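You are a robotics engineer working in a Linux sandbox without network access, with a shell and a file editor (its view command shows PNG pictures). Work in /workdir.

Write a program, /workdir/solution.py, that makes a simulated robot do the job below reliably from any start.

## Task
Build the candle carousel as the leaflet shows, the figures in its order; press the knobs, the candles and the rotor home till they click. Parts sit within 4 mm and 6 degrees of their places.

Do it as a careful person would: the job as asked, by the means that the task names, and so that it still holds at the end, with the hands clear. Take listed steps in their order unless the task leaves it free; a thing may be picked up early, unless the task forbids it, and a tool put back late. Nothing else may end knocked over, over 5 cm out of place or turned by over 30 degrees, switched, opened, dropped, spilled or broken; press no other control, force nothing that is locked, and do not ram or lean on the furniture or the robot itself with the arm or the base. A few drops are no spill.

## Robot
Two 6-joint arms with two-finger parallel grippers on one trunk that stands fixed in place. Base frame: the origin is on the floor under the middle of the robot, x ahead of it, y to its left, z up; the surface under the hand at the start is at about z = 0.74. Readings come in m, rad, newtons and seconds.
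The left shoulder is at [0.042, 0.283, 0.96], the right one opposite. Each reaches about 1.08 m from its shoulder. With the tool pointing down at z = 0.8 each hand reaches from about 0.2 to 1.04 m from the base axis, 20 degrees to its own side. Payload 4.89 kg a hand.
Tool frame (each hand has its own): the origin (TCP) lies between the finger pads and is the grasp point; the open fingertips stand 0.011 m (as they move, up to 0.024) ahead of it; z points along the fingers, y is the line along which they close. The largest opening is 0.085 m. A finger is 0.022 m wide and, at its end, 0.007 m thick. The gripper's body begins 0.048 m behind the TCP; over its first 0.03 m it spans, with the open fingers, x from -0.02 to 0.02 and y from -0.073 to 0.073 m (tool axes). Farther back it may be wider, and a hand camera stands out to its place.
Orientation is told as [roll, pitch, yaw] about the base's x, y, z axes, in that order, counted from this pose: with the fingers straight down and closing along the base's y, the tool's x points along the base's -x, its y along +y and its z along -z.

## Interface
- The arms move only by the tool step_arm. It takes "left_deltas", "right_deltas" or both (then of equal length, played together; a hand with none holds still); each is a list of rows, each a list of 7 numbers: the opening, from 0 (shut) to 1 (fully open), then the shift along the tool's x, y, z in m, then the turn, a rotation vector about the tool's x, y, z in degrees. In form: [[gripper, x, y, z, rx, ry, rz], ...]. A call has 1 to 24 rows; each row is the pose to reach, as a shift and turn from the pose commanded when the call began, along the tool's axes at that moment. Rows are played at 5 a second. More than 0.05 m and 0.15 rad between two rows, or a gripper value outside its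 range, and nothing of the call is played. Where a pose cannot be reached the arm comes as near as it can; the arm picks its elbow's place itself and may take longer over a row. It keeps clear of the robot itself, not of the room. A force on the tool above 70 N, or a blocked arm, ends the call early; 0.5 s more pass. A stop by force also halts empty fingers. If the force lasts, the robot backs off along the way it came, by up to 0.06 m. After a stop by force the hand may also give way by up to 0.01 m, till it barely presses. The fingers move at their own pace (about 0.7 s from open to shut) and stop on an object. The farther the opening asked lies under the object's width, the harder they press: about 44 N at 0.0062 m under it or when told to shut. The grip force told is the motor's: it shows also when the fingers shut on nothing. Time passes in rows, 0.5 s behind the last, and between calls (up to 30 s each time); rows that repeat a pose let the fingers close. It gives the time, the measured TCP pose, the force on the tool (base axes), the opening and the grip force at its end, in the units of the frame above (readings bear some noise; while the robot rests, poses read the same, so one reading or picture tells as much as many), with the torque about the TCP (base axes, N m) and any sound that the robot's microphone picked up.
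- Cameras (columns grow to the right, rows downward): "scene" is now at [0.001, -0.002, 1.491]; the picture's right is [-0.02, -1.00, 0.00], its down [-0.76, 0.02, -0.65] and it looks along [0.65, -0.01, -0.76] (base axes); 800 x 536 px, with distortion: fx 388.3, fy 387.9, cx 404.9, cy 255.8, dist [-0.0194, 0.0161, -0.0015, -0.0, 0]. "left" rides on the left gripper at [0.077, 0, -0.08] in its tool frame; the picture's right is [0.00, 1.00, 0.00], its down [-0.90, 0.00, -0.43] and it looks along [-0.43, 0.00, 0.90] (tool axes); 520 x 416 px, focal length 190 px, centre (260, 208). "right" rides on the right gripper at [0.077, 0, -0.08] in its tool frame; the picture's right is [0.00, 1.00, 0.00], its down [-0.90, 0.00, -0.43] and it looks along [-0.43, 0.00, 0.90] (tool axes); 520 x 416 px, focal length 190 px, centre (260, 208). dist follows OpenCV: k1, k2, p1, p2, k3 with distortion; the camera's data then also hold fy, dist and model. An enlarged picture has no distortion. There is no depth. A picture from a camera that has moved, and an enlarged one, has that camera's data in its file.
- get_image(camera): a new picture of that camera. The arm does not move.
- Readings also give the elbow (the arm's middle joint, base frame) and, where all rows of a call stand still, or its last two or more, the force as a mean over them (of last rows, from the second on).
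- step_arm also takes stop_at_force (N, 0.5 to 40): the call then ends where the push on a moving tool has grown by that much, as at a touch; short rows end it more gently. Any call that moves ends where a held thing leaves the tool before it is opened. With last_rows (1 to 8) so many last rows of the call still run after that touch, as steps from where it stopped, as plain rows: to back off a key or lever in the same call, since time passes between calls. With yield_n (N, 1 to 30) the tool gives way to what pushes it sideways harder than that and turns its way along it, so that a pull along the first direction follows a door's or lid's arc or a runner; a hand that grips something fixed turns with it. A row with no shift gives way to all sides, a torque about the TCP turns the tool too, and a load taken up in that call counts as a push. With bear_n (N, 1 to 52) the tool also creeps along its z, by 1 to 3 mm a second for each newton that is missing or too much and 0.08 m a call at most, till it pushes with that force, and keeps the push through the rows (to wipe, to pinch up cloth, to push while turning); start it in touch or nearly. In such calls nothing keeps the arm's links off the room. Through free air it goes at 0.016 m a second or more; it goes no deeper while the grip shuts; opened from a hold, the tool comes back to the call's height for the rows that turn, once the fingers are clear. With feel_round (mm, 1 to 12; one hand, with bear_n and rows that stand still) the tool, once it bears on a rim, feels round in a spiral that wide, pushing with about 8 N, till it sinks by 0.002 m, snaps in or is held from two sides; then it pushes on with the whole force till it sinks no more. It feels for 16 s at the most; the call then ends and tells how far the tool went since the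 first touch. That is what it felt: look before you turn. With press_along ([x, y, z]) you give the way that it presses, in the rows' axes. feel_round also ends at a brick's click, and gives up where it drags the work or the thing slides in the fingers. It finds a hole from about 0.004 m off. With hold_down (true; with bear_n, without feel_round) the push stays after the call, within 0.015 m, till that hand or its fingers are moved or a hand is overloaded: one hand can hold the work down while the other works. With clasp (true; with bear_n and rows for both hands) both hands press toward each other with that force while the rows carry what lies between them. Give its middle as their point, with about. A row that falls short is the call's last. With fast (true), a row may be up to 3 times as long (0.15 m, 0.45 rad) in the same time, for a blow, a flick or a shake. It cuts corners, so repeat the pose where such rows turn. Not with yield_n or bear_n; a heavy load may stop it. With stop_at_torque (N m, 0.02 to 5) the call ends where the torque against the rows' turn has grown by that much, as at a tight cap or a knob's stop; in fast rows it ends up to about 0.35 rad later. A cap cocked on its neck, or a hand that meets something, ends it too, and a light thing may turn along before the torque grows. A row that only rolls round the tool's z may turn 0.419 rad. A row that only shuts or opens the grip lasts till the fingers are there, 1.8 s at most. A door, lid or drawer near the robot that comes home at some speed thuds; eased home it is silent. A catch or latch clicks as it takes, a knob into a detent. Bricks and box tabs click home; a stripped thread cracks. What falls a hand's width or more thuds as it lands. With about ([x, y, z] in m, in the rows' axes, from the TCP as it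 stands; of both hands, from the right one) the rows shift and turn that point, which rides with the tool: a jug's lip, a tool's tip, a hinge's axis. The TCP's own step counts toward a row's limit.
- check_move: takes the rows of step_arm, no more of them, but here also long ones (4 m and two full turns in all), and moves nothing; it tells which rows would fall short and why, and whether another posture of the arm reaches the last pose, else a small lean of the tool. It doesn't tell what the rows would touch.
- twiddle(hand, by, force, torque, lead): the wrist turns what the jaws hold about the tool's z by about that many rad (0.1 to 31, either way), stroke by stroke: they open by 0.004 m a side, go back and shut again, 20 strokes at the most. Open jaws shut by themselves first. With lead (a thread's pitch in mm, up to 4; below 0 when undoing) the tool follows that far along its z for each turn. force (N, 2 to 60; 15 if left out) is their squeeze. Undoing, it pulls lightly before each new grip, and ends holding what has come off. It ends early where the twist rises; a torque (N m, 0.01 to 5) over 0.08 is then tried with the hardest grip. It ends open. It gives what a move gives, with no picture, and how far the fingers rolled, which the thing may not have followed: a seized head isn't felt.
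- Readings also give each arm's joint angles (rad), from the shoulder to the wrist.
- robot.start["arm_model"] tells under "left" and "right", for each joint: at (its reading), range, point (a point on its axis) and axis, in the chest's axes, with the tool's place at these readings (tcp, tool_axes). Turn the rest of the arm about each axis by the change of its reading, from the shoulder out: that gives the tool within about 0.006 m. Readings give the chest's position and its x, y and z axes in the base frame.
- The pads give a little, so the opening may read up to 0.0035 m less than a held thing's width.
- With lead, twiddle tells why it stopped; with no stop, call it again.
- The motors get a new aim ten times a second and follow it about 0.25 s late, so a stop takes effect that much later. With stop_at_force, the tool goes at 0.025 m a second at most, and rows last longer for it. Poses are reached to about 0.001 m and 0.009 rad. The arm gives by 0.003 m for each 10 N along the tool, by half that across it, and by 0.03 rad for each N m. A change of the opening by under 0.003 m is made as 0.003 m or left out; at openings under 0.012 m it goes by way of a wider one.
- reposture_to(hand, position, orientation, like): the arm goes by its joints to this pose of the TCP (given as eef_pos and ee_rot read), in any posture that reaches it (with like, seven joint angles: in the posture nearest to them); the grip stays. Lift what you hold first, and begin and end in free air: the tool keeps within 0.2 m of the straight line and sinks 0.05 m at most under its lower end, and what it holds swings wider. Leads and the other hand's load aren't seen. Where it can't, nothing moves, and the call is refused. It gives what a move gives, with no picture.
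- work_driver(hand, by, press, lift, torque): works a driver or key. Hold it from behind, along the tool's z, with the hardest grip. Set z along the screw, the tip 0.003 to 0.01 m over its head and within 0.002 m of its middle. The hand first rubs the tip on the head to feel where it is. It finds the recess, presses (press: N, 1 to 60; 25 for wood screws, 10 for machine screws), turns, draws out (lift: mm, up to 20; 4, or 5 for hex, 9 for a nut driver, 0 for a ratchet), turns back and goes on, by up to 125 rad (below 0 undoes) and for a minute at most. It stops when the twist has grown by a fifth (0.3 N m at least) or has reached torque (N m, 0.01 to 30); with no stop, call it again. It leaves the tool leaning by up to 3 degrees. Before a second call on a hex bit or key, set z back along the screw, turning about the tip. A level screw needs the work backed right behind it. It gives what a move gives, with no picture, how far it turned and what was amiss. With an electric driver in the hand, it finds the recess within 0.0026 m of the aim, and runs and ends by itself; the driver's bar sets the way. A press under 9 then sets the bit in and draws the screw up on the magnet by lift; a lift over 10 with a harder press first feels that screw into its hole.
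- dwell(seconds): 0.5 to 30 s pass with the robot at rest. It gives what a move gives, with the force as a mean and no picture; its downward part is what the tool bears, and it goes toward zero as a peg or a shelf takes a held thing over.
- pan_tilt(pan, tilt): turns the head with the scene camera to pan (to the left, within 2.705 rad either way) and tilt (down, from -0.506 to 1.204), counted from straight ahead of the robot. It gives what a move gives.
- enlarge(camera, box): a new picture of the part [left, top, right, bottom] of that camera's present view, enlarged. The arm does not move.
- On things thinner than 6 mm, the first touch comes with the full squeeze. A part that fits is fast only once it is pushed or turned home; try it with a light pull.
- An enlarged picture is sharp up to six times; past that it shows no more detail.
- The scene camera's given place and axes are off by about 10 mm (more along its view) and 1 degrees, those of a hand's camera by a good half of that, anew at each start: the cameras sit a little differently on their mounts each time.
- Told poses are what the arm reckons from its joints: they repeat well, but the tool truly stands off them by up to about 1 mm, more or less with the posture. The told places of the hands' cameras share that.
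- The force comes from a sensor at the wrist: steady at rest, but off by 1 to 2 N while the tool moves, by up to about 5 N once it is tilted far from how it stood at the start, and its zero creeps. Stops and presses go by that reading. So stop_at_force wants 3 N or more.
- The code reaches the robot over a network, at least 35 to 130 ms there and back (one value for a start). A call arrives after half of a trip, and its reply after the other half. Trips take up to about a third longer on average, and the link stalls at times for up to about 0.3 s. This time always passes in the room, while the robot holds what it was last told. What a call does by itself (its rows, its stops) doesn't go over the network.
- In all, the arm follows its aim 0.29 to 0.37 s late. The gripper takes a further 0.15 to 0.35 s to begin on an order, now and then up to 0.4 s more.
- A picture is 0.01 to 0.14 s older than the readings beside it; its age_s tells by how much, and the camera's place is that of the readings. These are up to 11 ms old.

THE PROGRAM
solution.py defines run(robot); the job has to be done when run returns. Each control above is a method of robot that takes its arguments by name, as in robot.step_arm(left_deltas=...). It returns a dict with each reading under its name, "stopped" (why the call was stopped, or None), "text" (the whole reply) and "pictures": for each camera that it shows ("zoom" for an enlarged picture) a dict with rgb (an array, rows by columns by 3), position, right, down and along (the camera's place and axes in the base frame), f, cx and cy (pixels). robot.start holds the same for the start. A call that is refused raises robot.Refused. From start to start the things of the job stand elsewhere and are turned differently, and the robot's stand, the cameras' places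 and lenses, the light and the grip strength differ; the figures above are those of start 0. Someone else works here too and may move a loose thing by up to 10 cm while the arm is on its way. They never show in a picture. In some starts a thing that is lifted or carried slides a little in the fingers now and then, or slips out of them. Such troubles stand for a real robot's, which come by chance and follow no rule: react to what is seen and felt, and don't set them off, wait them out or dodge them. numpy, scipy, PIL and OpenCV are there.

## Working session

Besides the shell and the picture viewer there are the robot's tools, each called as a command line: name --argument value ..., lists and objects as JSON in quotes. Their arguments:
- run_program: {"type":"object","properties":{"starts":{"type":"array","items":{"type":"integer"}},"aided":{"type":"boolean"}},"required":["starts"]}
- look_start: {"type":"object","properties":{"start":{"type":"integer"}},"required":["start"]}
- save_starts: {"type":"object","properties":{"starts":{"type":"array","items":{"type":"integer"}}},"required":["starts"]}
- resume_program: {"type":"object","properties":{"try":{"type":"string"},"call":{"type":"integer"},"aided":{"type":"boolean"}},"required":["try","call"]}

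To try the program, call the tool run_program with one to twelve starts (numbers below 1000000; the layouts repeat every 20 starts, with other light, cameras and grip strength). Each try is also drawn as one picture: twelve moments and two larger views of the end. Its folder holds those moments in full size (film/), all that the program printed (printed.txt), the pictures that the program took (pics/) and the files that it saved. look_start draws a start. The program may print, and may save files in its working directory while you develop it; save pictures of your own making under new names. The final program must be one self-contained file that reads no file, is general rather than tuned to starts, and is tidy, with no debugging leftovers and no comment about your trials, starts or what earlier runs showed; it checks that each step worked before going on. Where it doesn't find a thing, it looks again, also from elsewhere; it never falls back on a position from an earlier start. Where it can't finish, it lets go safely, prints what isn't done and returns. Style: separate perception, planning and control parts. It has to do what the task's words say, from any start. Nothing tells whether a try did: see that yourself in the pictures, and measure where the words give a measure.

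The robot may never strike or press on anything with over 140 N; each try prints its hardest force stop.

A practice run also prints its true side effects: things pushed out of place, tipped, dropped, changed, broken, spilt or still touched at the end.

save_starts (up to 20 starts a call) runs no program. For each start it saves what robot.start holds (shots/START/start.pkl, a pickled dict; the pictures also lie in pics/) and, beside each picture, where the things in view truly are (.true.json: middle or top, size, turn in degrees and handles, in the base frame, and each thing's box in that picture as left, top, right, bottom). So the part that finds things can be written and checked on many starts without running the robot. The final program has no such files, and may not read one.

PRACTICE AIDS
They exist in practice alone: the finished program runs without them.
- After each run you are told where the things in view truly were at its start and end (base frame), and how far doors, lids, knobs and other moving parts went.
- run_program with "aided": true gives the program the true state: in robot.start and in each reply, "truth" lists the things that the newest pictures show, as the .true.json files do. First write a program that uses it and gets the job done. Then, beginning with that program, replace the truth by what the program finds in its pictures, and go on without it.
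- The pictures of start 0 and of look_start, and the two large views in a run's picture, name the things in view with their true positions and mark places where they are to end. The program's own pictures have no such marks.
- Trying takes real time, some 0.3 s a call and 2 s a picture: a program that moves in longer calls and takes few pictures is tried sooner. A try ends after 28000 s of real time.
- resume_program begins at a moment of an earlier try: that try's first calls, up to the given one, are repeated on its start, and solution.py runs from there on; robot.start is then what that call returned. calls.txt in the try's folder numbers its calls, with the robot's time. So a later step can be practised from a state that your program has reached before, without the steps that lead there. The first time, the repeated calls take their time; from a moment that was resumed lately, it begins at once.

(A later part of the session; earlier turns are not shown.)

```bash
cd /workdir; cat src/parts.py src/kinematics.py src/geometry.py; cat tmp/dev.py mk
```

```text
from shapes import *
# ======================================================================================
# The kit: shapes and colours of its parts (mm, origin under the middle of the foot).
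# ======================================================================================


@dataclass(eq=False)
class Kind:
    """A sort of thing.

    marks: (colour, points in mm); margins: (colour, points that lack it); symmetry: how often it repeats
    in a turn, 0 if it is round; wheel: round as a whole, so that only details show how it is turned.
    """
    name: str
    solids: list
    marks: list
    margins: tuple = ()
    symmetry: int = 0
    wheel: bool = False

    def __post_init__(self):
        self.cloud = np.vstack([solid.surface(max(4 * MM, solid.reach / 25)) for solid in self.solids])
        self.radius = np.hypot(*self.cloud[:, :2].T).max()
        self.height = self.cloud[:, 2].max()
        self.middle = UP * self.height / 2
        self.hull = Block(self.cloud.min(axis=0) / MM, self.cloud.max(axis=0) / MM)


def circle(radius, height, count=8, phase=0.0):
    angle = phase + np.arange(count) * 2 * np.pi / count
    return np.c_[radius * np.cos(angle), radius * np.sin(angle), np.full(count, float(height))]


def column(radius, *heights):
    return np.vstack([circle(radius, height, 6) for height in heights])


def patch(xs, ys, height):
    return np.array([(x, y, height) for x in xs for y in ys], float)


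def tube(outer, inner, low, high, at=(0, 0)):
    return Lathe([(outer, low), (outer, high)], [(outer, high), (inner, high)], (inner, low, high), at)


def blade(angle):
    pitch = about_z(angle) @ turn([BLADE_PITCH, 0, 0])
    corners = np.array([(14, -4.5, 0), (70, -17, 0), (76, 0, 0), (70, 17, 0), (14, 4.5, 0)]) * MM
    return Vane(corners @ pitch.T + UP * 11 * MM)


BLADE_PITCH = 35 * DEG
SOCKET_PLACES = np.array([(74, 0), (-74, 0)])
CUP_PLACES = np.array([(52.7, 62.8), (-52.7, 62.8), (-52.7, -62.8), (52.7, -62.8)])
PEG_PLACES = circle(36, 0, 3, 30 * DEG)[:, :2]
RACK_FLOOR = 5
RACK_PLACES = {"spindle": [(0, 0)], "post": [(-69, 0), (69, 0)],
               "candle": [(-69, 51.5), (-23, 51.5), (23, 51.5), (69, 51.5)]}

BASE = Kind(
    "base",
    [Lathe([(99.8, 0), (99.8, 14.7), (96, 18.4)], [(96, 18.4)]), tube(14.45, 10.95, 18.4, 24.5),
     *(tube(11.3, 6.3, 18.4, 31.8, place) for place in SOCKET_PLACES),
     *(tube(10.8, 7.65, 18.4, 31.1, place) for place in CUP_PLACES)],
    [("walnut", np.vstack([circle(35, 18), circle(58, 18, 12), circle(94, 18, 16)]))],
    ("walnut", circle(116, 10, 16)), symmetry=2, wheel=True)
BEARING = Kind(
    "bearing",
    [Lathe([(9, 0), (10, 1), (10, 17), (9, 18)], [(4.85, 18)], (4.0, 5, 18))],
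    [("white", column(6.5, 6, 15))], ("white", np.vstack([circle(17, 9), circle(4, 34, 4)])))
SPINDLE = Kind(
    "spindle",
    [Lathe([(1.2, 0), (3, 2), (3, 174), (2, 175)], [(2, 175)]), Lathe([(8, 15), (8, 21)], [(8, 21)])],
    [("brass", circle(5.5, 19))], ("brass", circle(15, 18)))
TURNTABLE = Kind(
    "turntable",
    [Lathe([(51.9, 0), (51.9, 5.2), (51.3, 6)], [(51.3, 6)]), tube(8.8, 3.8, 6, 24),
     *(Lathe([(2.9, 6), (2.9, 15), (2, 16)], [(2, 16)], at=place) for place in PEG_PLACES)],
    [("pale", np.vstack([circle(25, 6), circle(46, 6, 16)]))], ("pale", circle(61, 3, 16)), symmetry=3, wheel=True)
GNOME = Kind(
    "gnome",
    [Lathe([(10.8, 0), (11.9, 1), (11.8, 12.5), (8, 28), (6.3, 30), (7.4, 32), (7.5, 36.5), (5.8, 40), (0.9, 52)],
           [(6.3, 30), (5.8, 40)])],
    [("red", np.vstack([column(8, 5, 14), column(1.5, 44)]))], ("red", circle(19, 10)))
SNOWMAN = Kind(
    "snowman",
    [Lathe([(10.2, 0), (12, 3), (12, 15), (7.4, 22.7), (9, 27.3), (8.8, 32), (7, 37), (8.9, 37), (8.9, 38.6),
            (6, 38.6), (6, 47)], [(6, 47)])],
    [("white", column(9, 5, 12)), ("black", column(3, 43))], ("white", circle(19, 10)))
FIR = Kind(
    "fir",
    [Lathe([(11, 0), (11.9, 1), (11.9, 11.2), (8.4, 21.2), (10.4, 21.9), (5.6, 34.4), (7.4, 34.9), (0.9, 52)])],
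    [("green", np.vstack([column(8, 5, 14), column(3, 28), column(1.5, 42)]))], ("green", circle(19, 10)))
POST = Kind(
    "post",
    [Lathe([(5, 0), (6, 1), (6, 14), (8, 14), (9, 20), (7, 26), (8, 45), (8.2, 75), (8, 100), (6.8, 117),
            (8.4, 123), (7.5, 126), (4, 126), (4, 147), (3.3, 148)], [(3.3, 148)])],
    [("beech", column(3, 25, 50, 75, 100, 120))], ("beech", np.vstack([circle(17, 45), circle(17, 100)])))
CROSSBAR = Kind(
    "crossbar",
    [Block((-88, -12, 0), (88, 12, 10)),
     *(Lathe([(radius, 9.9), (radius, 10)], [(radius, 10)], at=(x, 0))
       for x, radius in ((-74, 4.8), (0, 4.4), (74, 4.8)))],
    [("walnut", patch((-83, -55, -20, 20, 55, 83), (-7, 7), 8))],
    ("walnut", np.vstack([patch((-70, -25, 25, 70), (-22, 22), 5), patch((-97, 97), (-5, 5), 5)])), symmetry=2)
KNOB = Kind(
    "knob",
    [Lathe([(8, 0), (9, 1), (9, 15), (6.5, 20), (2, 25)], [(4.5, 0)], (4, 0, 13))],
    [("red", np.vstack([column(6, 4, 13), column(1.5, 21)]))],
    ("red", np.vstack([circle(15, 8), circle(12, 23), circle(4, -7, 4), circle(3, 32, 4)])))
CANDLE = Kind(
    "candle",
    [Lathe([(6, 0), (7, 1), (7, 63), (4, 66)], [(4, 66)])],
    [("red", column(3.5, 25, 42, 59))], ("red", circle(14, 42)))
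ROTOR = Kind(
    "rotor",
    [Lathe([(13, 0), (14, 1), (14, 20), (8, 22), (8, 38), (4, 42)], [(4, 42)]),
     *(blade(k * np.pi / 4) for k in range(8))],
    [("walnut", np.vstack([column(9, 18), column(4, 34)]))], ("walnut", circle(30, 14, 16)), symmetry=8, wheel=True)
RACK = Kind(
    "rack",
    [Block((-90, -20, 0), (90, 72, 20))],
    [("pale", patch((-82, -45, 0, 45, 82), (-13, 25, 66), 20)),
     ("red", np.array([(x, y, z) for x, y in RACK_PLACES["candle"] for z in (35, 60)]))],
    ("pale", np.vstack([patch((-60, 0, 60), (-32, 84), 10), patch((-102, 102), (0, 50), 10)])), symmetry=1)

# The room that the spindle may lean into as long as no crossbar holds it.
SWAY = Kind("sway", [Lathe([(5, 30), (19, 175)])], [])

# A leaflet stand: a plate, and a sheet that leans back along x from the plate's front edge.
STAND_PLATE = Block((-95, -210, 0), (95, 210, 3))
STAND_SHEET = Block((-2, -210, 0), (2, 210, 299), make_pose((-95 * MM, 0, 4 * MM), turn([0, 30 * DEG, 0])))
STAND = Kind("leaflet stand", [STAND_PLATE, STAND_SHEET], [], symmetry=1)

CAMERA_BLOCKS = [Block((63, -17, -118), (102, 17, -80)), Block((30, -7, -128), (70, 7, -100))]


def finger_reach(opening):
    """How far the fingertips stand ahead of the TCP: they swing on 57 mm links."""
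    sine = (opening / 2 - 5.3 * MM) / (57.15 * MM)
    return 24 * MM - 57.15 * MM * (0.9957 - np.sqrt(1 - sine ** 2))


@functools.lru_cache(64)
def hand_blocks(opening):
    """The gripper as (block, wanted extra room) in the tool frame."""
    half, tip = opening / 2 / MM, finger_reach(opening) / MM
    knuckle = 66 + 7 * opening / 0.085
    blocks = [(Block((-20, -41, -96), (20, 41, -47)), 3 * MM),
              (Block((-55, -17, -120), (-30, 17, -79)), 4 * MM),
              *((block, 5 * MM) for block in CAMERA_BLOCKS)]
    for side in (-1, 1):
        blocks += [(Block((-11, side * half, tip - 38), (11, side * (half + 7.5), tip)), 0.0),
                   (Block((-11, side * (half + 6), tip - 42), (11, side * (half + 13.5), tip - 6)), 0.0),
                   (Block((-18, side * (half + 1), -60), (18, side * (half + 37), tip - 41)), 2 * MM),
                   (Block((-15, side * 30, -96), (15, side * knuckle, tip - 66)), 3 * MM)]
    return blocks
from scene import *
# ======================================================================================
# Planning, part 1: the arm's postures.
# ======================================================================================


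class Kinematics:
    """Elbow-up postures of one arm, measured from the model that the robot tells."""

    def __init__(self, model, chest):
        points, axes = np.array(model["point"]) + chest, np.array(model["axis"])
        self.root, self.side = points[0], np.sign(points[0, 1])
        self.upper_arm, self.forearm = (np.linalg.norm(np.cross(points[b] - points[a], axes[1]))
                                        for a, b in ((1, 3), (3, 4)))
        self.offset = (points[6] - points[0]) @ axes[1]
        self.wrist = abs((points[6] - points[5]) @ axes[5])
        self.tool = abs((model["tcp"] + chest - points[5]) @ axes[6])
        self.limits = np.delete(np.array(model["range"]), 2, axis=0)

    def posture(self, pose):
        """Joint angles and points along the middle of the links for a tool pose, or None if out of reach."""
        along = pose[:3, 2]
        centre = pose[:3, 3] - self.tool * along
        span = np.linalg.norm((centre - self.root)[:2])
        if span < 2 * abs(self.offset):
            return None
        azimuth = heading(centre - self.root) - np.arcsin(self.offset / span)
        ahead, across = about_z(azimuth).T[:2]
        if abs(along @ across) > 0.82:
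            return None
        swivel = unit(np.cross(along, across))
        wrist = centre - self.wrist * swivel - self.offset * across
        out, rise = (wrist - self.root) @ ahead, (wrist - self.root)[2]
        cosine = (out ** 2 + rise ** 2 - self.upper_arm ** 2 - self.forearm ** 2) / (2 * self.upper_arm * self.forearm)
        if abs(cosine) > 0.97:
            return None
        bend = np.arccos(cosine)
        lift = np.arctan2(out, rise) - np.arctan2(self.forearm * np.sin(bend), self.upper_arm + self.forearm * cosine)
        joints = np.array([-self.side * azimuth, lift, bend, lift + bend + np.arctan2(swivel[2], swivel @ ahead),
                           np.arccos(-self.side * along @ across),
                           -self.side * np.arctan2(swivel @ pose[:3, 1], -swivel @ pose[:3, 0])])
        if np.any(joints < self.limits[:, 0] + 0.12) or np.any(joints > self.limits[:, 1] - 0.12):
            return None
        elbow = self.root + self.upper_arm * (np.sin(lift) * ahead + np.cos(lift) * UP)
        inward = np.sign(self.offset) * across
        knee = centre - self.wrist * swivel
        links = [(elbow, wrist), (wrist - 0.03 * inward, knee), (knee - 0.035 * swivel, centre),
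                 (centre - 0.035 * along, centre + 0.06 * along)]
        return joints, np.vstack([np.linspace(start, end, count) for (start, end), count in zip(links, (14, 7, 6, 4))])
import functools
import itertools
from collections import Counter
from dataclasses import dataclass

import cv2
import numpy as np
from scipy import ndimage
from scipy.spatial import cKDTree
from scipy.spatial.transform import Rotation

# ======================================================================================
# Geometry. Poses are 4 x 4 matrices; lengths are in metres and angles in radians.
# ======================================================================================

MM = 1e-3
DEG = np.pi / 180
UP = np.array([0.0, 0.0, 1.0])


def make_pose(position=(0, 0, 0), axes=None):
    pose = np.eye(4)
    pose[:3, 3] = position
    if axes is not None:
        pose[:3, :3] = axes
    return pose


def turn(vector):
    return cv2.Rodrigues(np.asarray(vector, float))[0]


def turn_vector(axes):
    return Rotation.from_matrix(axes).as_rotvec()


def about_z(angle):
    return turn([0, 0, angle])


def inverse(pose):
    return make_pose(-pose[:3, :3].T @ pose[:3, 3], pose[:3, :3].T)


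def transform(pose, points):
    return np.asarray(points) @ pose[:3, :3].T + pose[:3, 3]


def shifted(pose, shift):
    return make_pose(pose[:3, 3] + shift, pose[:3, :3])


def nudged(pose, step):
    """The pose shifted by step[:3] and turned about its own origin by step[3:]."""
    return make_pose(pose[:3, 3] + step[:3], turn(step[3:]) @ pose[:3, :3])


def offset(start, end):
    """The step that nudges one pose into another."""
    return np.r_[end[:3, 3] - start[:3, 3], turn_vector(end[:3, :3] @ start[:3, :3].T)]


def between(start, end, share):
    return nudged(start, share * offset(start, end))


def unit(vector):
    return vector / np.maximum(np.linalg.norm(vector, axis=-1, keepdims=True), 1e-12)


def heading(vector):
    return np.arctan2(vector[1], vector[0])


def wrap(angle, period=2 * np.pi):
    return (angle + period / 2) % period - period / 2


def lean_of(pose):
    return np.arccos(np.clip(pose[2, 2], -1, 1))


def upright(position, yaw=0.0):
    return make_pose(position, about_z(yaw))


def tool_axes(yaw, tilt=0.0):
    """Fingers down, tipped by `tilt` toward the heading `yaw`; the camera trails behind."""
    return about_z(yaw) @ turn([0, -tilt, 0]) @ np.diag([-1.0, 1.0, -1.0])
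# ---- development footer (never in the final file)
import pickle, sys, time, traceback, io
np.set_printoptions(precision=1,suppress=True,linewidth=200)
DEV=dict(resume=None,stop=None,verbose=True)
KINDS={k.name:k for k in list(globals().values()) if isinstance(k,Kind)}
class Proxy:
    def __init__(s,robot,n=0): s._r=robot; s.n=n; s.start=robot.start; s.Refused=robot.Refused; s.log=[]; s.last=None; s.pics={}
    def __getattr__(s,name):
        f=getattr(s._r,name)
        def call(**kw):
            r=f(**kw); s.n+=1; s.last=r
            for p in r.get('pictures',{}).values(): p['n']=s.n; s.pics[s.n]=cv2.imencode('.jpg',p['rgb'][...,::-1],[cv2.IMWRITE_JPEG_QUALITY,98,cv2.IMWRITE_JPEG_SAMPLING_FACTOR,cv2.IMWRITE_JPEG_SAMPLING_FACTOR_444])[1]
            s.log.append((s.n,name,kw,{k:({c:{a:b for a,b in p.items() if a!='rgb'} for c,p in v.items()} if k=='pictures' else v) for k,v in r.items()}))
            if name not in('enlarge','get_image'):
                odd=[l for l in r['text'].split('\n') if not l.startswith(('t:','left_','right_','chest','head pan','left joints','right joints'))]
                odd=[l for l in odd if 'by as much as was asked' not in l]
                if odd: say('  !',' | '.join(odd)[:400])
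            return r
        return call
PX=[None]; FITS=[]
def say(*a): print('[%d]'%PX[0].n,*a)
class P_(pickle.Pickler):
    def persistent_id(s,o):
        if isinstance(o,Proxy): return 'robot'
        if isinstance(o,Kind): return 'k'+o.name
        if isinstance(o,Step): return 's%d'%LEAFLET.index(o)
        if isinstance(o,type) and globals().get(o.__name__) is o: return 'c'+o.__name__
class U_(pickle.Unpickler):
    def persistent_load(s,p): return PX[0] if p=='robot' else KINDS[p[1:]] if p[0]=='k' else LEAFLET[int(p[1:])] if p[0]=='s' else globals()[p[1:]]
def dvec(a,b): return np.r_[(b[:3,3]-a[:3,3])*1000,turn_vector(b[:3,:3]@a[:3,:3].T)/DEG]
def eul(T):
    a=Rotation.from_matrix(T[:3,:3]@tool_axes(0)).as_euler('ZXY')/DEG; return '%.0f/%.0f/%.0f'%(a[0],-a[2],a[1])
_vinit=View.__init__
def vinit(s,picture,camera,opening,load=None):
    _vinit(s,picture,camera,opening,load); s.rec=dict(n=picture.get('n'),pic={k:v for k,v in picture.items() if k!='rgb'},opening=opening,load=load and (load.kind.name,load.pose))
View.__init__=vinit
def vrec(v): return dict(v.rec,mount=v.camera.mount,corr=v.camera.correction.copy(),tone=v.camera.table_tone)
_fit=fit
def fit(thing,views,freedom,start=None,slack=1.5*MM,others=()):
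    r=_fit(thing,views,freedom,start,slack,others); who=sys._getframe(1).f_code.co_name
    if who=='measure_seated': thing=sys._getframe(1).f_locals['part']
    if len(views)<15 and who!='recalibrate' and sys._getframe(2).f_code.co_name!='<genexpr>':
        FITS.append(dict(n=PX[0].n,who=who,kind=thing.kind.name,prior=thing.pose,start=start,pose=r.pose,q=r.quality,freedom=freedom,slack=slack,views=[vrec(v) for v in views],others=[(o.kind.name,o.pose) for o in others]))
        if DEV['verbose']: say('  fit#%d'%(len(FITS)-1),who,thing.kind.name,'q%.2f'%r.quality,dvec(thing.pose,r.pose))
    return r
_cal=calibrate
def calibrate(views,base,*a):
    r=_cal(views,base,*a); camera=views[0].camera
    if len(views)<10:
        FITS.append(dict(n=PX[0].n,who='cal',kind='base',prior=base.pose,pose=r.pose,q=r.quality,views=[vrec(v) for v in views],others=[]))
        say('  cal',len(views),'q%.2f'%r.quality,dvec(base.pose,r.pose),dvec(np.eye(4),camera.correction))
    return r
def wrap_method(cls,name,before=None,after=None):
    f=getattr(cls,name)
    def g(s,*a,**k):
        if before: before(s,*a,**k)
        r=f(s,*a,**k)
        if after: after(s,r,*a,**k)
        return r
    setattr(cls,name,g)
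def after_play(s,r,poses,**o):
    if DEV['verbose'] and (o and s.load or s.load and len(poses)<3 or not r):
        h=''
        if s.load and W[0].scene: h=(inverse(W[0].scene.base.pose)@s.carried.pose)[:3,3]*1000
        say('  play',len(poses),o.get('stop_at_force',''),r,'F',s.force,'w%.1f'%(s.width*1000),'err',dvec(s.aim,s.pose)[:3],'part',h)
wrap_method(Arm,'play',after=after_play)
wrap_method(Builder,'plan',after=lambda s,r,part,*a:say(' plan',part.kind.name,r[0].arm.name,'pick',eul(part.pose@r[0].grasp.pick),'place',eul(r[0].goal@r[0].grasp.hold),'cost %.1f'%r[0].cost,'' if r[1] else 'STAGING'))
class Halt(BaseException): pass
def before_build(s,step):
    i=LEAFLET.index(step); say('STEP',i,step.kind.name,'t=%.0f'%PX[0].last['t'] if PX[0].last and 't' in PX[0].last else '')
    with open('state_%d.pkl'%i,'wb') as f: P_(f).dump((PX[0].n,s))
    if DEV['stop']==i: raise Halt
wrap_method(Builder,'build',before=before_build,after=lambda s,r,step:say(' built',step.kind.name,dvec(np.eye(4),inverse(s.scene.seat(step))@s.scene.built[step].pose)[:3],'lean %.1f'%(lean_of(s.scene.built[step].pose)/DEG)))
W=[None]
wrap_method(Builder,'__init__',after=lambda s,r,*a:W.__setitem__(0,s))
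_run=run
def run(robot):
    PX[0]=px=Proxy(robot); t0=time.time(); out=sys.stdout; sys.stdout=buf=io.StringIO()
    try:
        if DEV['resume']:
            d,i=DEV['resume']; px.n,w=U_(open('/workdir/runs/%s/state_%d.pkl'%(d,i),'rb')).load(); W[0]=w
            work(w)
        else: _run(px)
    except Halt: pass
    except Exception: print(traceback.format_exc()[-DEV.get('tb',300):])
    sys.stdout=out; print(''.join(l for l in buf.getvalue().splitlines(True) if any(w in l for w in DEV.get('keys',('!','Trouble','Error','Not done','NOT'))))[-700:]); open('full.txt','w').write(buf.getvalue())
    print('real %.0f s, calls %d'%(time.time()-t0,px.n))
    pickle.dump(dict(log=px.log,pics=px.pics,fits=FITS,start={k:v for k,v in px.start.items() if k!='pictures'}),open('log.pkl','wb'))
#!/bin/bash
# ./mk [python overrides]: dev build
cd /workdir; echo "$1" > tmp/over.py; python build.py tmp/dev.py tmp/over.py && python -c "import ast;ast.parse(open('solution.py').read())"
```

```bash
cd /workdir; cat src/vision.py src/shapes.py
```

```text
from leaflet import *
# ======================================================================================
# Perception, part 1: views, and fitting a known shape to the edges in them.
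# ======================================================================================

SHAPE_DOUBT = 0.3 * MM
MOUNT_DOUBT = (0.006, 0.006, 0.01, 0.012, 0.012, 0.012)


class Camera:
    """A hand camera: its told mount, the correction found for it, and how it sees the table's colour."""

    def __init__(self, picture, tool):
        self.mount = inverse(tool) @ told_pose(picture)
        self.optics = picture["f"], picture["cx"], picture["cy"]
        self.size = picture["rgb"].shape[1::-1]
        self.correction = np.eye(4)
        self.table_tone = np.zeros(3)

    def box_around(self, tool, points, room):
        """The part of the picture that shows these points with some room (m) around them."""
        focal, cx, cy = self.optics
        local = transform(inverse(tool @ self.mount @ self.correction), points)
        depth = np.maximum(local[:, 2:], 0.02)
        pixels, pad = local[:, :2] / depth * focal + (cx, cy), focal * room / depth
        low, high = (pixels - pad).min(axis=0), (pixels + pad).max(axis=0)
        size = np.array(self.size, float)
        half = size / 2 * np.clip(((high - low) / size).max(), 1 / 6, 1)
        centre = np.clip((low + high) / 2, half, size - half)
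        return [int(round(value)) for value in (*(centre - half), *(centre + half))]


def told_pose(picture):
    left, _, right = np.linalg.svd(np.c_[picture["right"], picture["down"], picture["along"]])
    return make_pose(picture["position"], left @ right)


def tone_of(rgb):
    """Log brightness, log red / green and log green / blue."""
    logs = np.log(rgb.astype(np.float32) + 6)
    red, green, blue = logs[..., 0], logs[..., 1], logs[..., 2]
    return np.stack([logs.mean(axis=-1), red - green, green - blue], axis=-1)


def ramp(value, zero, one):
    return np.clip((value - zero) / (one - zero), 0, 1)


def lookup(image, pixels):
    """Bilinear samples of an image at an array of (column, row)."""
    flat = pixels.reshape(-1, 2).astype(np.float32)
    padded = np.zeros((-(-max(len(flat), 1) // 1024) * 1024, 2), np.float32)
    padded[:len(flat)] = flat
    samples = cv2.remap(image, padded.reshape(-1, 1024, 2), None, cv2.INTER_LINEAR, borderMode=cv2.BORDER_REPLICATE)
    return samples.reshape(len(padded), -1)[:len(flat)].reshape(pixels.shape[:-1] + image.shape[2:])


# Colours, told by their tone relative to the table top, which cancels the light and the camera's cast.
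COLOURS = {
    "red": lambda light, red, yellow: ramp(red, 0.4, 0.65),
    "green": lambda light, red, yellow: ramp(red, -0.3, -0.5),
    "white": lambda light, red, yellow: ramp(yellow, -0.06, -0.16) * ramp(red, 0.02, -0.05)
    * ramp(red, -0.45, -0.3) * ramp(light, -0.9, -0.6),
    "black": lambda light, red, yellow: ramp(light, -0.2, -0.55) * ramp(red + yellow, -0.12, -0.3),
    "walnut": lambda light, red, yellow: ramp(light, -0.12, -0.32) * ramp(red - 0.5 * yellow, 0.04, 0.12)
    * ramp(red, 0.85, 0.6),
    "brass": lambda light, red, yellow: ramp(yellow, 0.2, 0.5) * ramp(red, -0.4, -0.25),
    "beech": lambda light, red, yellow: ramp(red + yellow, 0.08, 0.25) * ramp(red, 0.55, 0.35),
    "pale": lambda light, red, yellow: ramp(light, -0.1, 0.35) * ramp(yellow, -0.32, -0.22),
    "paper": lambda light, red, yellow: ndimage.binary_fill_holes((red + yellow < -0.18) & (light > -1.2)),
    "table": lambda light, red, yellow: ramp(np.abs(red), 0.13, 0.08) * ramp(np.abs(yellow), 0.17, 0.11)
    * ramp(light, -0.9, -0.6),
}


class View:
    """One picture with the camera's place; the hand that carries the camera, and its load, hide part of it."""

    def __init__(self, picture, camera, opening, load=None):
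        self.rgb, self.camera, self.told = picture["rgb"], camera, told_pose(picture)
        self.focal = picture["f"]
        self.centre = np.array([picture["cx"], picture["cy"]]) - 0.5
        self.size = np.array(self.rgb.shape[1::-1])
        self.tool = self.told @ inverse(camera.mount)
        self.screens = [([block for block, _ in hand_blocks(opening) if block not in CAMERA_BLOCKS], self.tool)]
        if load:
            self.screens.append((load.kind.solids, self.tool @ load.pose))
        self.cache = {}
        self.masked = np.zeros(self.rgb.shape[:2], np.uint8)
        for solids, frame in self.screens:
            self.mask(solids, frame)

    @property
    def pose(self):
        return self.told @ self.camera.correction

    def project(self, points):
        local = transform(inverse(self.pose), points)
        return local[..., :2] / np.maximum(local[..., 2:], 1e-3) * self.focal + self.centre

    def shows(self, pixels, border=2):
        return np.all((pixels > border) & (pixels < self.size - 1 - border), axis=-1)

    def mask(self, solids, frame):
        """Takes the pixels that these solids cover out of the search for other things."""
        for solid in solids:
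            points = transform(frame, solid.shell)
            points = points[transform(inverse(self.pose), points)[:, 2] > 0.01]
            if len(points) > 2:
                hull = cv2.convexHull(np.round(self.project(points)).astype(np.int32))
                cv2.fillConvexPoly(self.masked, hull, 1)
                cv2.polylines(self.masked, [hull], True, 1, 3)

    def pixel_size(self, point):
        return max(transform(inverse(self.pose), point)[2], 0.02) / self.focal

    def smooth(self, blur):
        blur = round(2 * blur) / 2
        if blur not in self.cache:
            self.cache[blur] = cv2.GaussianBlur(np.log(self.rgb.astype(np.float32) + 25), (0, 0), blur)
        return self.cache[blur]

    def colour(self, name):
        if name not in self.cache:
            tone = tone_of(cv2.GaussianBlur(self.rgb, (0, 0), 0.8)) - self.camera.table_tone
            self.cache[name] = COLOURS[name](*np.moveaxis(tone, -1, 0)).astype(np.float32)
        return self.cache[name]

    def outline(self, kind, pose, others=()):
        """The visible edges of a thing, as points and tangents in its own frame."""
        place = self.pose[:3, 3]
        eye = transform(inverse(pose), place)
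        spacing = max(4 * self.pixel_size(transform(pose, kind.middle)), 0.6 * MM)
        points, tangents = map(np.vstack, zip(*(solid.edges(eye, spacing) for solid in kind.solids)))
        keep = self.shows(self.project(transform(pose, points)))
        points, tangents = points[keep], tangents[keep]
        screens = [(kind.solids, pose), *self.screens, *((other.kind.solids, other.pose) for other in others)]
        for (solids, frame), margin in zip(screens, [0.15 * MM] + [-0.4 * MM] * len(screens)):
            into = inverse(frame)
            keep = ~hidden_by(solids, transform(into @ pose, points), transform(into, place), margin)
            points, tangents = points[keep], tangents[keep]
        return points, tangents

    def normals(self, points, tangents):
        run = unit(self.project(points + 0.1 * MM * tangents) - self.project(points))
        return np.stack([run[..., 1], -run[..., 0]], axis=-1)

    def match(self, points, tangents, reach):
        """Finds an edge within `reach` pixels of each point.

        Gives how each point's image moves across its edge as the point moves, the gaps, and the contrasts.
        """
        pixels, normals = self.project(points), self.normals(points, tangents)
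        offsets = np.arange(-np.ceil(2 * reach) - 3, np.ceil(2 * reach) + 4) / 2
        across = pixels[:, None] + offsets[:, None] * normals[:, None]
        along = normals[:, None, ::-1] * (1.5, -1.5)
        profile = sum(lookup(self.smooth(1.0), across + k * along) for k in (-1, 0, 1)) / 3
        slope, offsets = np.linalg.norm(profile[:, 2:] - profile[:, :-2], axis=-1), offsets[1:-1]
        peaks = (slope[:, 1:-1] >= slope[:, :-2]) & (slope[:, 1:-1] >= slope[:, 2:])
        merit = np.sqrt(slope[:, 1:-1]) * peaks * np.exp(-(offsets[1:-1] / reach) ** 2)
        rows, best = np.arange(len(points)), merit.argmax(axis=1) + 1
        before, peak, after = (slope[rows, best + k] for k in (-1, 0, 1))
        gaps = offsets[best] + 0.25 * np.clip((before - after) / np.minimum(before - 2 * peak + after, -1e-9), -2, 2)
        return self.motion(points, normals), gaps, ramp(peak * (merit.max(axis=1) > 0), 0.012, 0.045)

    def motion(self, points, directions):
        """How fast each point's image moves in its direction as the point moves along x, y and z."""
        slant = np.sum(directions * (self.project(points) - self.centre), axis=1, keepdims=True) / self.focal
        depth = transform(inverse(self.pose), points)[:, 2:]
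        return np.c_[directions, -slant] @ self.pose[:3, :3].T * self.focal / depth


@dataclass(eq=False)
class Thing:
    """A thing at a pose; quality is the share of its visible outline that was found on edges."""
    kind: Kind
    pose: np.ndarray
    quality: float = 1.0

    @property
    def middle(self):
        return transform(self.pose, self.kind.middle)

    @property
    def cloud(self):
        return transform(self.pose, self.kind.cloud)


def shifts(*vectors):
    """Ways in which a pose may be off, as rows of (shift, turn), each one standard deviation long."""
    return np.c_[np.array(vectors, float), np.zeros((len(vectors), 3))]


def turns(pose, pivot, *vectors):
    return np.c_[np.cross(vectors, pose[:3, 3] - pivot), np.array(vectors, float)]


def best_aligned(kind, poses, views, step, others=(), pull=0.0):
    """Of nearby poses, `step` metres apart, the one whose outline lies on the most edges, with its score.

    pull: the share of its score that a pose loses for each metre that it is from the middle one.
    """
    poses = np.array(poses)
    nominal, scores = poses[len(poses) // 2], np.zeros(len(poses))
    for view in views:
        points, tangents = view.outline(kind, nominal, others)
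        if len(points) < 8:
            continue
        pick = np.linspace(0, len(points) - 1, min(len(points), 220)).astype(int)
        points, tangents = points[pick], tangents[pick]
        blur = np.clip(0.45 * step / view.pixel_size(transform(nominal, kind.middle)), 1.0, 5.0)
        image = view.smooth(blur)
        for chunk in np.array_split(np.arange(len(poses)), len(poses) // 1500 + 1):
            axes = poses[chunk, :3, :3].transpose(0, 2, 1)
            world = points @ axes + poses[chunk, None, :3, 3]
            pixels, normals = view.project(world), blur * view.normals(world, tangents @ axes)
            across, along = (np.linalg.norm(lookup(image, pixels + d) - lookup(image, pixels - d), axis=-1)
                             for d in (normals, normals[..., ::-1] * (1, -1)))
            contrast = np.maximum(across - along, 0)
            scores[chunk] += np.sum(contrast / (contrast + 0.12) * view.shows(pixels), axis=1)
    scores = (scores + 1) * (1 - pull * np.linalg.norm((poses - nominal)[:, :3] @ np.r_[kind.middle, 1], axis=1))
    return scores.max(), poses[scores.argmax()]


def edge_equations(view, pose, outline, reach):
    """Weighted least-squares rows for a shift and turn of the pose, and how many points sit on edges."""
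    points, tangents = transform(pose, outline[0]), outline[1] @ pose[:3, :3].T
    doubt = SHAPE_DOUBT / view.pixel_size(points.mean(axis=0))
    reach = max(reach, 1.5 * doubt)
    motion, gaps, contrast = view.match(points, tangents, reach)
    weights = contrast / (1 + (gaps / (0.35 * reach)) ** 2) * min(1.0, 60 / len(points)) / (0.6 ** 2 + doubt ** 2)
    rows = np.c_[motion, np.cross(points - pose[:3, 3], motion)]
    return rows, gaps, weights, np.sum(contrast * ramp(np.abs(gaps) / max(1.0, 0.7 * doubt), 1.8, 1.0))


def fit(thing, views, freedom, start=None, slack=1.5 * MM, others=()):
    """Refines a thing's pose on the edges, within `freedom` of its present pose."""
    pose = thing.pose if start is None else start
    state = np.linalg.lstsq(freedom.T, offset(thing.pose, pose), rcond=None)[0]
    for round_, share in enumerate((1, 1, 0.7, 0.5, 0.35, 0.25, 0.2, 0.2)):
        if round_ in (0, 3):
            outlines = [(view, view.outline(thing.kind, pose, others)) for view in views]
            outlines = [(view, outline) for view, outline in outlines if len(outline[0]) >= 8]
        system, pull, found = np.eye(len(state)), -state, 0.0
        for view, outline in outlines:
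            reach = np.clip(share * slack / view.pixel_size(transform(pose, thing.kind.middle)), 2.0, 14.0)
            rows, gaps, weights, hits = edge_equations(view, pose, outline, reach)
            rows = rows @ freedom.T
            system, pull, found = system + rows.T * weights @ rows, pull + rows.T @ (weights * gaps), found + hits
        step = np.linalg.solve(system, pull)
        state, pose = state + step, nudged(pose, step @ freedom)
    return Thing(thing.kind, pose, found / max(sum(len(outline[0]) for _, outline in outlines), 1))


def pose_grid(pose, *sweeps):
    """Poses around one pose; each sweep is (row of shift and turn for one step, steps to either side)."""
    ranges = [np.arange(-count, count + 1) for _, count in sweeps]
    steps = np.array(list(itertools.product(*ranges))) @ np.array([row for row, _ in sweeps])
    poses = np.tile(np.eye(4), (len(steps), 1, 1))
    poses[:, :3, :3] = Rotation.from_rotvec(steps[:, 3:]).as_matrix() @ pose[:3, :3]
    poses[:, :3, 3] = pose[:3, 3] + steps[:, :3]
    return poses


def point_equations(view, pose, points, targets):
    """Least-squares rows, gaps and weights that bring points of a thing onto given pixels."""
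    points, directions = np.tile(transform(pose, points), (2, 1)), np.repeat(np.eye(2), len(points), axis=0)
    motion = view.motion(points, directions)
    gaps = np.sum((np.tile(targets, (2, 1)) - view.project(points)) * directions, axis=1)
    return np.c_[motion, np.cross(points - pose[:3, 3], motion)], gaps, np.ones(len(gaps))


def calibration_step(prior, pose, equations, height_doubt):
    """One step toward the camera mounts and the base pose that meet each (view, rows, gaps, weights)."""
    cameras = list(dict.fromkeys(view.camera for view, *_ in equations))
    doubts = np.r_[0.02, 0.02, height_doubt, 0.001, 0.001, 0.05, np.tile(MOUNT_DOUBT, len(cameras))]
    system = np.eye(len(doubts))
    pull = -np.concatenate([offset(prior, pose), *(offset(np.eye(4), each.correction) for each in cameras)]) / doubts
    for view, rows, gaps, weights in equations:
        axes, lever = view.pose[:3, :3], pose[:3, 3] - view.pose[:3, 3]
        own = -np.c_[rows[:, :3] @ axes, (rows[:, 3:] + np.cross(lever, rows[:, :3])) @ axes]
        rows = np.hstack([rows, *(own * (each is view.camera) for each in cameras)]) * doubts
        system, pull = system + rows.T * weights @ rows, pull + rows.T @ (weights * gaps)
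    steps = (np.linalg.solve(system, pull) * doubts).reshape(-1, 6)
    for camera, step in zip(cameras, steps[1:]):
        camera.correction = camera.correction @ nudged(np.eye(4), step)
    return nudged(pose, steps[0])


def calibrate(views, base, slack, height_doubt, sightings=()):
    """Finds the cameras' true mounts, with the base's pose, from views of the base from several sides.

    sightings: (view, the base where that view shows it), to start from if a mount is far off.
    """
    pose, points = base.pose, circle(70, 25) * MM
    targets = [(view, view.project(transform(seen.pose, points))) for view, seen in sightings]
    for _ in range(3 if targets else 0):
        equations = [(view, *point_equations(view, pose, points, pixels)) for view, pixels in targets]
        pose = calibration_step(base.pose, pose, equations, height_doubt)
    for round_, share in enumerate((1, 1, 0.7, 0.5, 0.3, 0.2, 0.1, 0.1, 0.1, 0.1)):
        if round_ in (0, 4):
            outlines = [(view, view.outline(BASE, pose)) for view in views]
            outlines = [(view, outline) for view, outline in outlines if len(outline[0]) >= 40]
        reaches = [np.clip(share * slack / view.pixel_size(pose[:3, 3]), 2.0, 10.0) for view, _ in outlines]
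        found = [(view, *edge_equations(view, pose, outline, reach)) for (view, outline), reach in zip(outlines, reaches)]
        pose = calibration_step(base.pose, pose, [each[:4] for each in found], height_doubt)
    return Thing(BASE, pose, sum(each[4] for each in found) / max(sum(len(outline[0]) for _, outline in outlines), 1))
from geometry import *
# ======================================================================================
# Shapes: solids that can tell their outline as a camera sees it.
# ======================================================================================


class Lathe:
    """A turned solid about a vertical axis, given in mm.

    profile: (radius, height) from foot to top; rims: circles that show as edges;
    bore: (radius, from height, to height) of a hole along the axis.
    """

    def __init__(self, profile, rims=(), bore=None, at=(0, 0)):
        self.profile = np.array(profile, float) * MM
        self.rims = np.array(rims, float).reshape(-1, 2) * MM
        self.bore = None if bore is None else np.array(bore, float) * MM
        self.at = np.array([*at, 0.0]) * MM
        self.radius = self.profile[:, 0].max()
        self.low, self.high = self.profile[[0, -1], 1]
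        self.centre = self.at + UP * (self.low + self.high) / 2
        self.reach = np.hypot(self.radius, (self.high - self.low) / 2)
        self.shell = np.vstack([self.ring(radius, height, 6 * MM)[0] for radius, height in self.profile])

    def contains(self, points, margin=0.0):
        local = points - self.at
        radial, height = np.hypot(local[..., 0], local[..., 1]), local[..., 2]
        wall = np.interp(height, self.profile[:, 1], self.profile[:, 0])
        inside = (radial < wall - margin) & (height > self.low + margin) & (height < self.high - margin)
        if self.bore is not None:
            radius, low, high = self.bore
            inside &= ~((radial < radius + margin) & (height > low - margin) & (height < high + margin))
        return inside

    def cuts(self, points, eye, margin):
        rays = unit(eye - points)
        first = np.maximum(np.sum((self.centre - points) * rays, axis=1) - self.reach, 0.3 * MM)
        depths = first[:, None] + np.linspace(0, 1, 60) ** 1.6 * 2 * self.reach
        return self.contains(points[:, None] + depths[..., None] * rays[:, None], margin).any(axis=1)

    def ring(self, radius, height, spacing):
        count = int(np.clip(2 * np.pi * radius / spacing, 12, 72))
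        angle = np.arange(count) * 2 * np.pi / count
        outward = np.c_[np.cos(angle), np.sin(angle), np.zeros(count)]
        return self.at + radius * outward + height * UP, outward

    def edges(self, eye, spacing):
        """Points and tangents of the rims and of the silhouette from `eye`."""
        points, tangents = [], []
        for radius, height in self.rims:
            ring, outward = self.ring(radius, height, spacing)
            points.append(ring)
            tangents.append(np.cross(UP, outward))
        closed = np.vstack([[0, self.low], self.profile, [0, self.high]])
        runs = np.diff(closed, axis=0)
        normals = unit(np.c_[runs[:, 1], -runs[:, 0]])
        for k, (radius, height) in enumerate(self.profile):
            if len(self.rims) and np.abs(self.rims - [radius, height]).max(axis=1).min() < 1e-5:
                continue
            ring, outward = self.ring(radius, height, spacing)
            below, above = (np.sum((n[0] * outward + n[1] * UP) * (eye - ring), axis=1) > 0
                            for n in normals[k:k + 2])
            points.append(ring[below != above])
            tangents.append(np.cross(UP, outward)[below != above])
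        local = eye - self.at
        for start, run, normal in zip(closed, runs, normals):
            length = np.linalg.norm(run)
            if normal[0] < 0.2 or length < 0.5 * spacing:
                continue
            cosine = (start[0] - normal[1] / normal[0] * (local[2] - start[1])) / max(np.hypot(*local[:2]), 1e-9)
            if abs(cosine) >= 1:
                continue
            count = int(np.clip(length / spacing, 1, 30))
            line = start + np.outer((np.arange(count) + 0.5) / count, run)
            for side in (-1, 1):
                angle = heading(local) + side * np.arccos(cosine)
                outward = np.array([np.cos(angle), np.sin(angle), 0])
                points.append(self.at + np.outer(line[:, 0], outward) + np.outer(line[:, 1], UP))
                tangents.append(np.tile((run[0] * outward + run[1] * UP) / length, (count, 1)))
        return np.vstack(points), np.vstack(tangents)

    def surface(self, spacing):
        outline = np.vstack([self.profile, [0, self.high]])
        travel = np.r_[0, np.cumsum(np.linalg.norm(np.diff(outline, axis=0), axis=1))]
        stops = np.linspace(0, travel[-1], int(travel[-1] / spacing) + 2)
        radii, heights = (np.interp(stops, travel, column) for column in outline.T)
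        return np.vstack([self.ring(r, h, spacing)[0] for r, h in zip(radii, heights)])


class Block:
    """A box between two corners (mm) in a frame of its own."""

    def __init__(self, low, high, frame=None):
        self.corners = np.sort(np.array([low, high], float), axis=0) * MM
        self.frame = np.eye(4) if frame is None else frame
        self.into = inverse(self.frame)
        self.middle = self.corners.mean(axis=0)
        self.half = self.corners[1] - self.middle
        self.centre = transform(self.frame, self.middle)
        self.reach = np.linalg.norm(self.half)
        self.vertices = transform(self.frame, list(itertools.product(*self.corners.T)))

    @property
    def shell(self):
        return self.edges(None, 0.02)[0] if self.reach > 0.05 else self.vertices

    def cuts(self, points, eye, margin):
        start = transform(self.into, points) - self.middle
        run = transform(self.into, eye) - self.middle - start + 1e-12
        near, far = np.sort([(side * (self.half - margin) - start) / run for side in (-1, 1)], axis=0)
        return np.maximum(near.max(axis=1), 0) < np.minimum(far.min(axis=1), 1)

    def distance(self, points):
        excess = np.abs(transform(self.into, points) - self.middle) - self.half
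        return np.linalg.norm(np.maximum(excess, 0), axis=-1) + np.minimum(excess.max(axis=-1), 0)

    def edges(self, eye, spacing):
        pairs = [[a, b] for a, b in itertools.combinations(range(8), 2) if a ^ b in (1, 2, 4)]
        return straight_edges(self.vertices[pairs], spacing)

    def surface(self, spacing):
        ticks = [np.linspace(low, high, int((high - low) / spacing) + 2) for low, high in self.corners.T]
        grid = np.stack(np.meshgrid(*ticks), axis=-1).reshape(-1, 3)
        return transform(self.frame, grid[np.isclose(np.abs(grid - self.middle), self.half).any(axis=1)])


class Vane:
    """A thin, flat and convex plate, given by its corners in metres."""

    def __init__(self, corners):
        self.shell, self.centre = corners, corners.mean(axis=0)
        self.reach = np.linalg.norm(corners - self.centre, axis=1).max()
        self.sides = list(zip(corners, np.roll(corners, -1, axis=0)))
        self.normal = unit(np.cross(corners[1] - corners[0], corners[2] - corners[1]))
        self.inward = unit(np.cross(self.normal, np.roll(corners, -1, axis=0) - corners))

    def cuts(self, points, eye, margin):
        share = (self.centre - points) @ self.normal / ((eye - points) @ self.normal + 1e-12)
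        hits = points + share[:, None] * (eye - points)
        depth = np.sum((hits[:, None] - self.shell) * self.inward, axis=-1).min(axis=1)
        return (share > 0.005) & (share < 1) & (depth > margin)

    def edges(self, eye, spacing):
        return straight_edges(self.sides, spacing)

    def surface(self, spacing):
        rim = self.edges(None, spacing)[0]
        return np.vstack([rim, (rim[::2] + self.centre) / 2])


def straight_edges(ends, spacing):
    """Points and tangents along straight edges, each given by its two ends."""
    points, tangents = [], []
    for start, end in ends:
        count = int(np.clip(np.linalg.norm(end - start) / spacing, 1, 30))
        points.append(start + np.outer((np.arange(count) + 0.5) / count, end - start))
        tangents.append(np.tile(unit(end - start), (count, 1)))
    return np.vstack(points), np.vstack(tangents)


def hidden_by(solids, points, eye, margin=0.15 * MM):
    """Which points are cut off from the eye by the solids (all in one frame)."""
    hidden = np.zeros(len(points), bool)
    rays = unit(eye - points)
    for solid in solids:
        along = np.sum((solid.centre - points) * rays, axis=1)
        miss = np.linalg.norm(points + along[:, None] * rays - solid.centre, axis=1)
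        near = np.flatnonzero((miss < solid.reach) & (along > -solid.reach) & ~hidden)
        if len(near):
            hidden[near] = solid.cuts(points[near], eye, margin)
    return hidden
```

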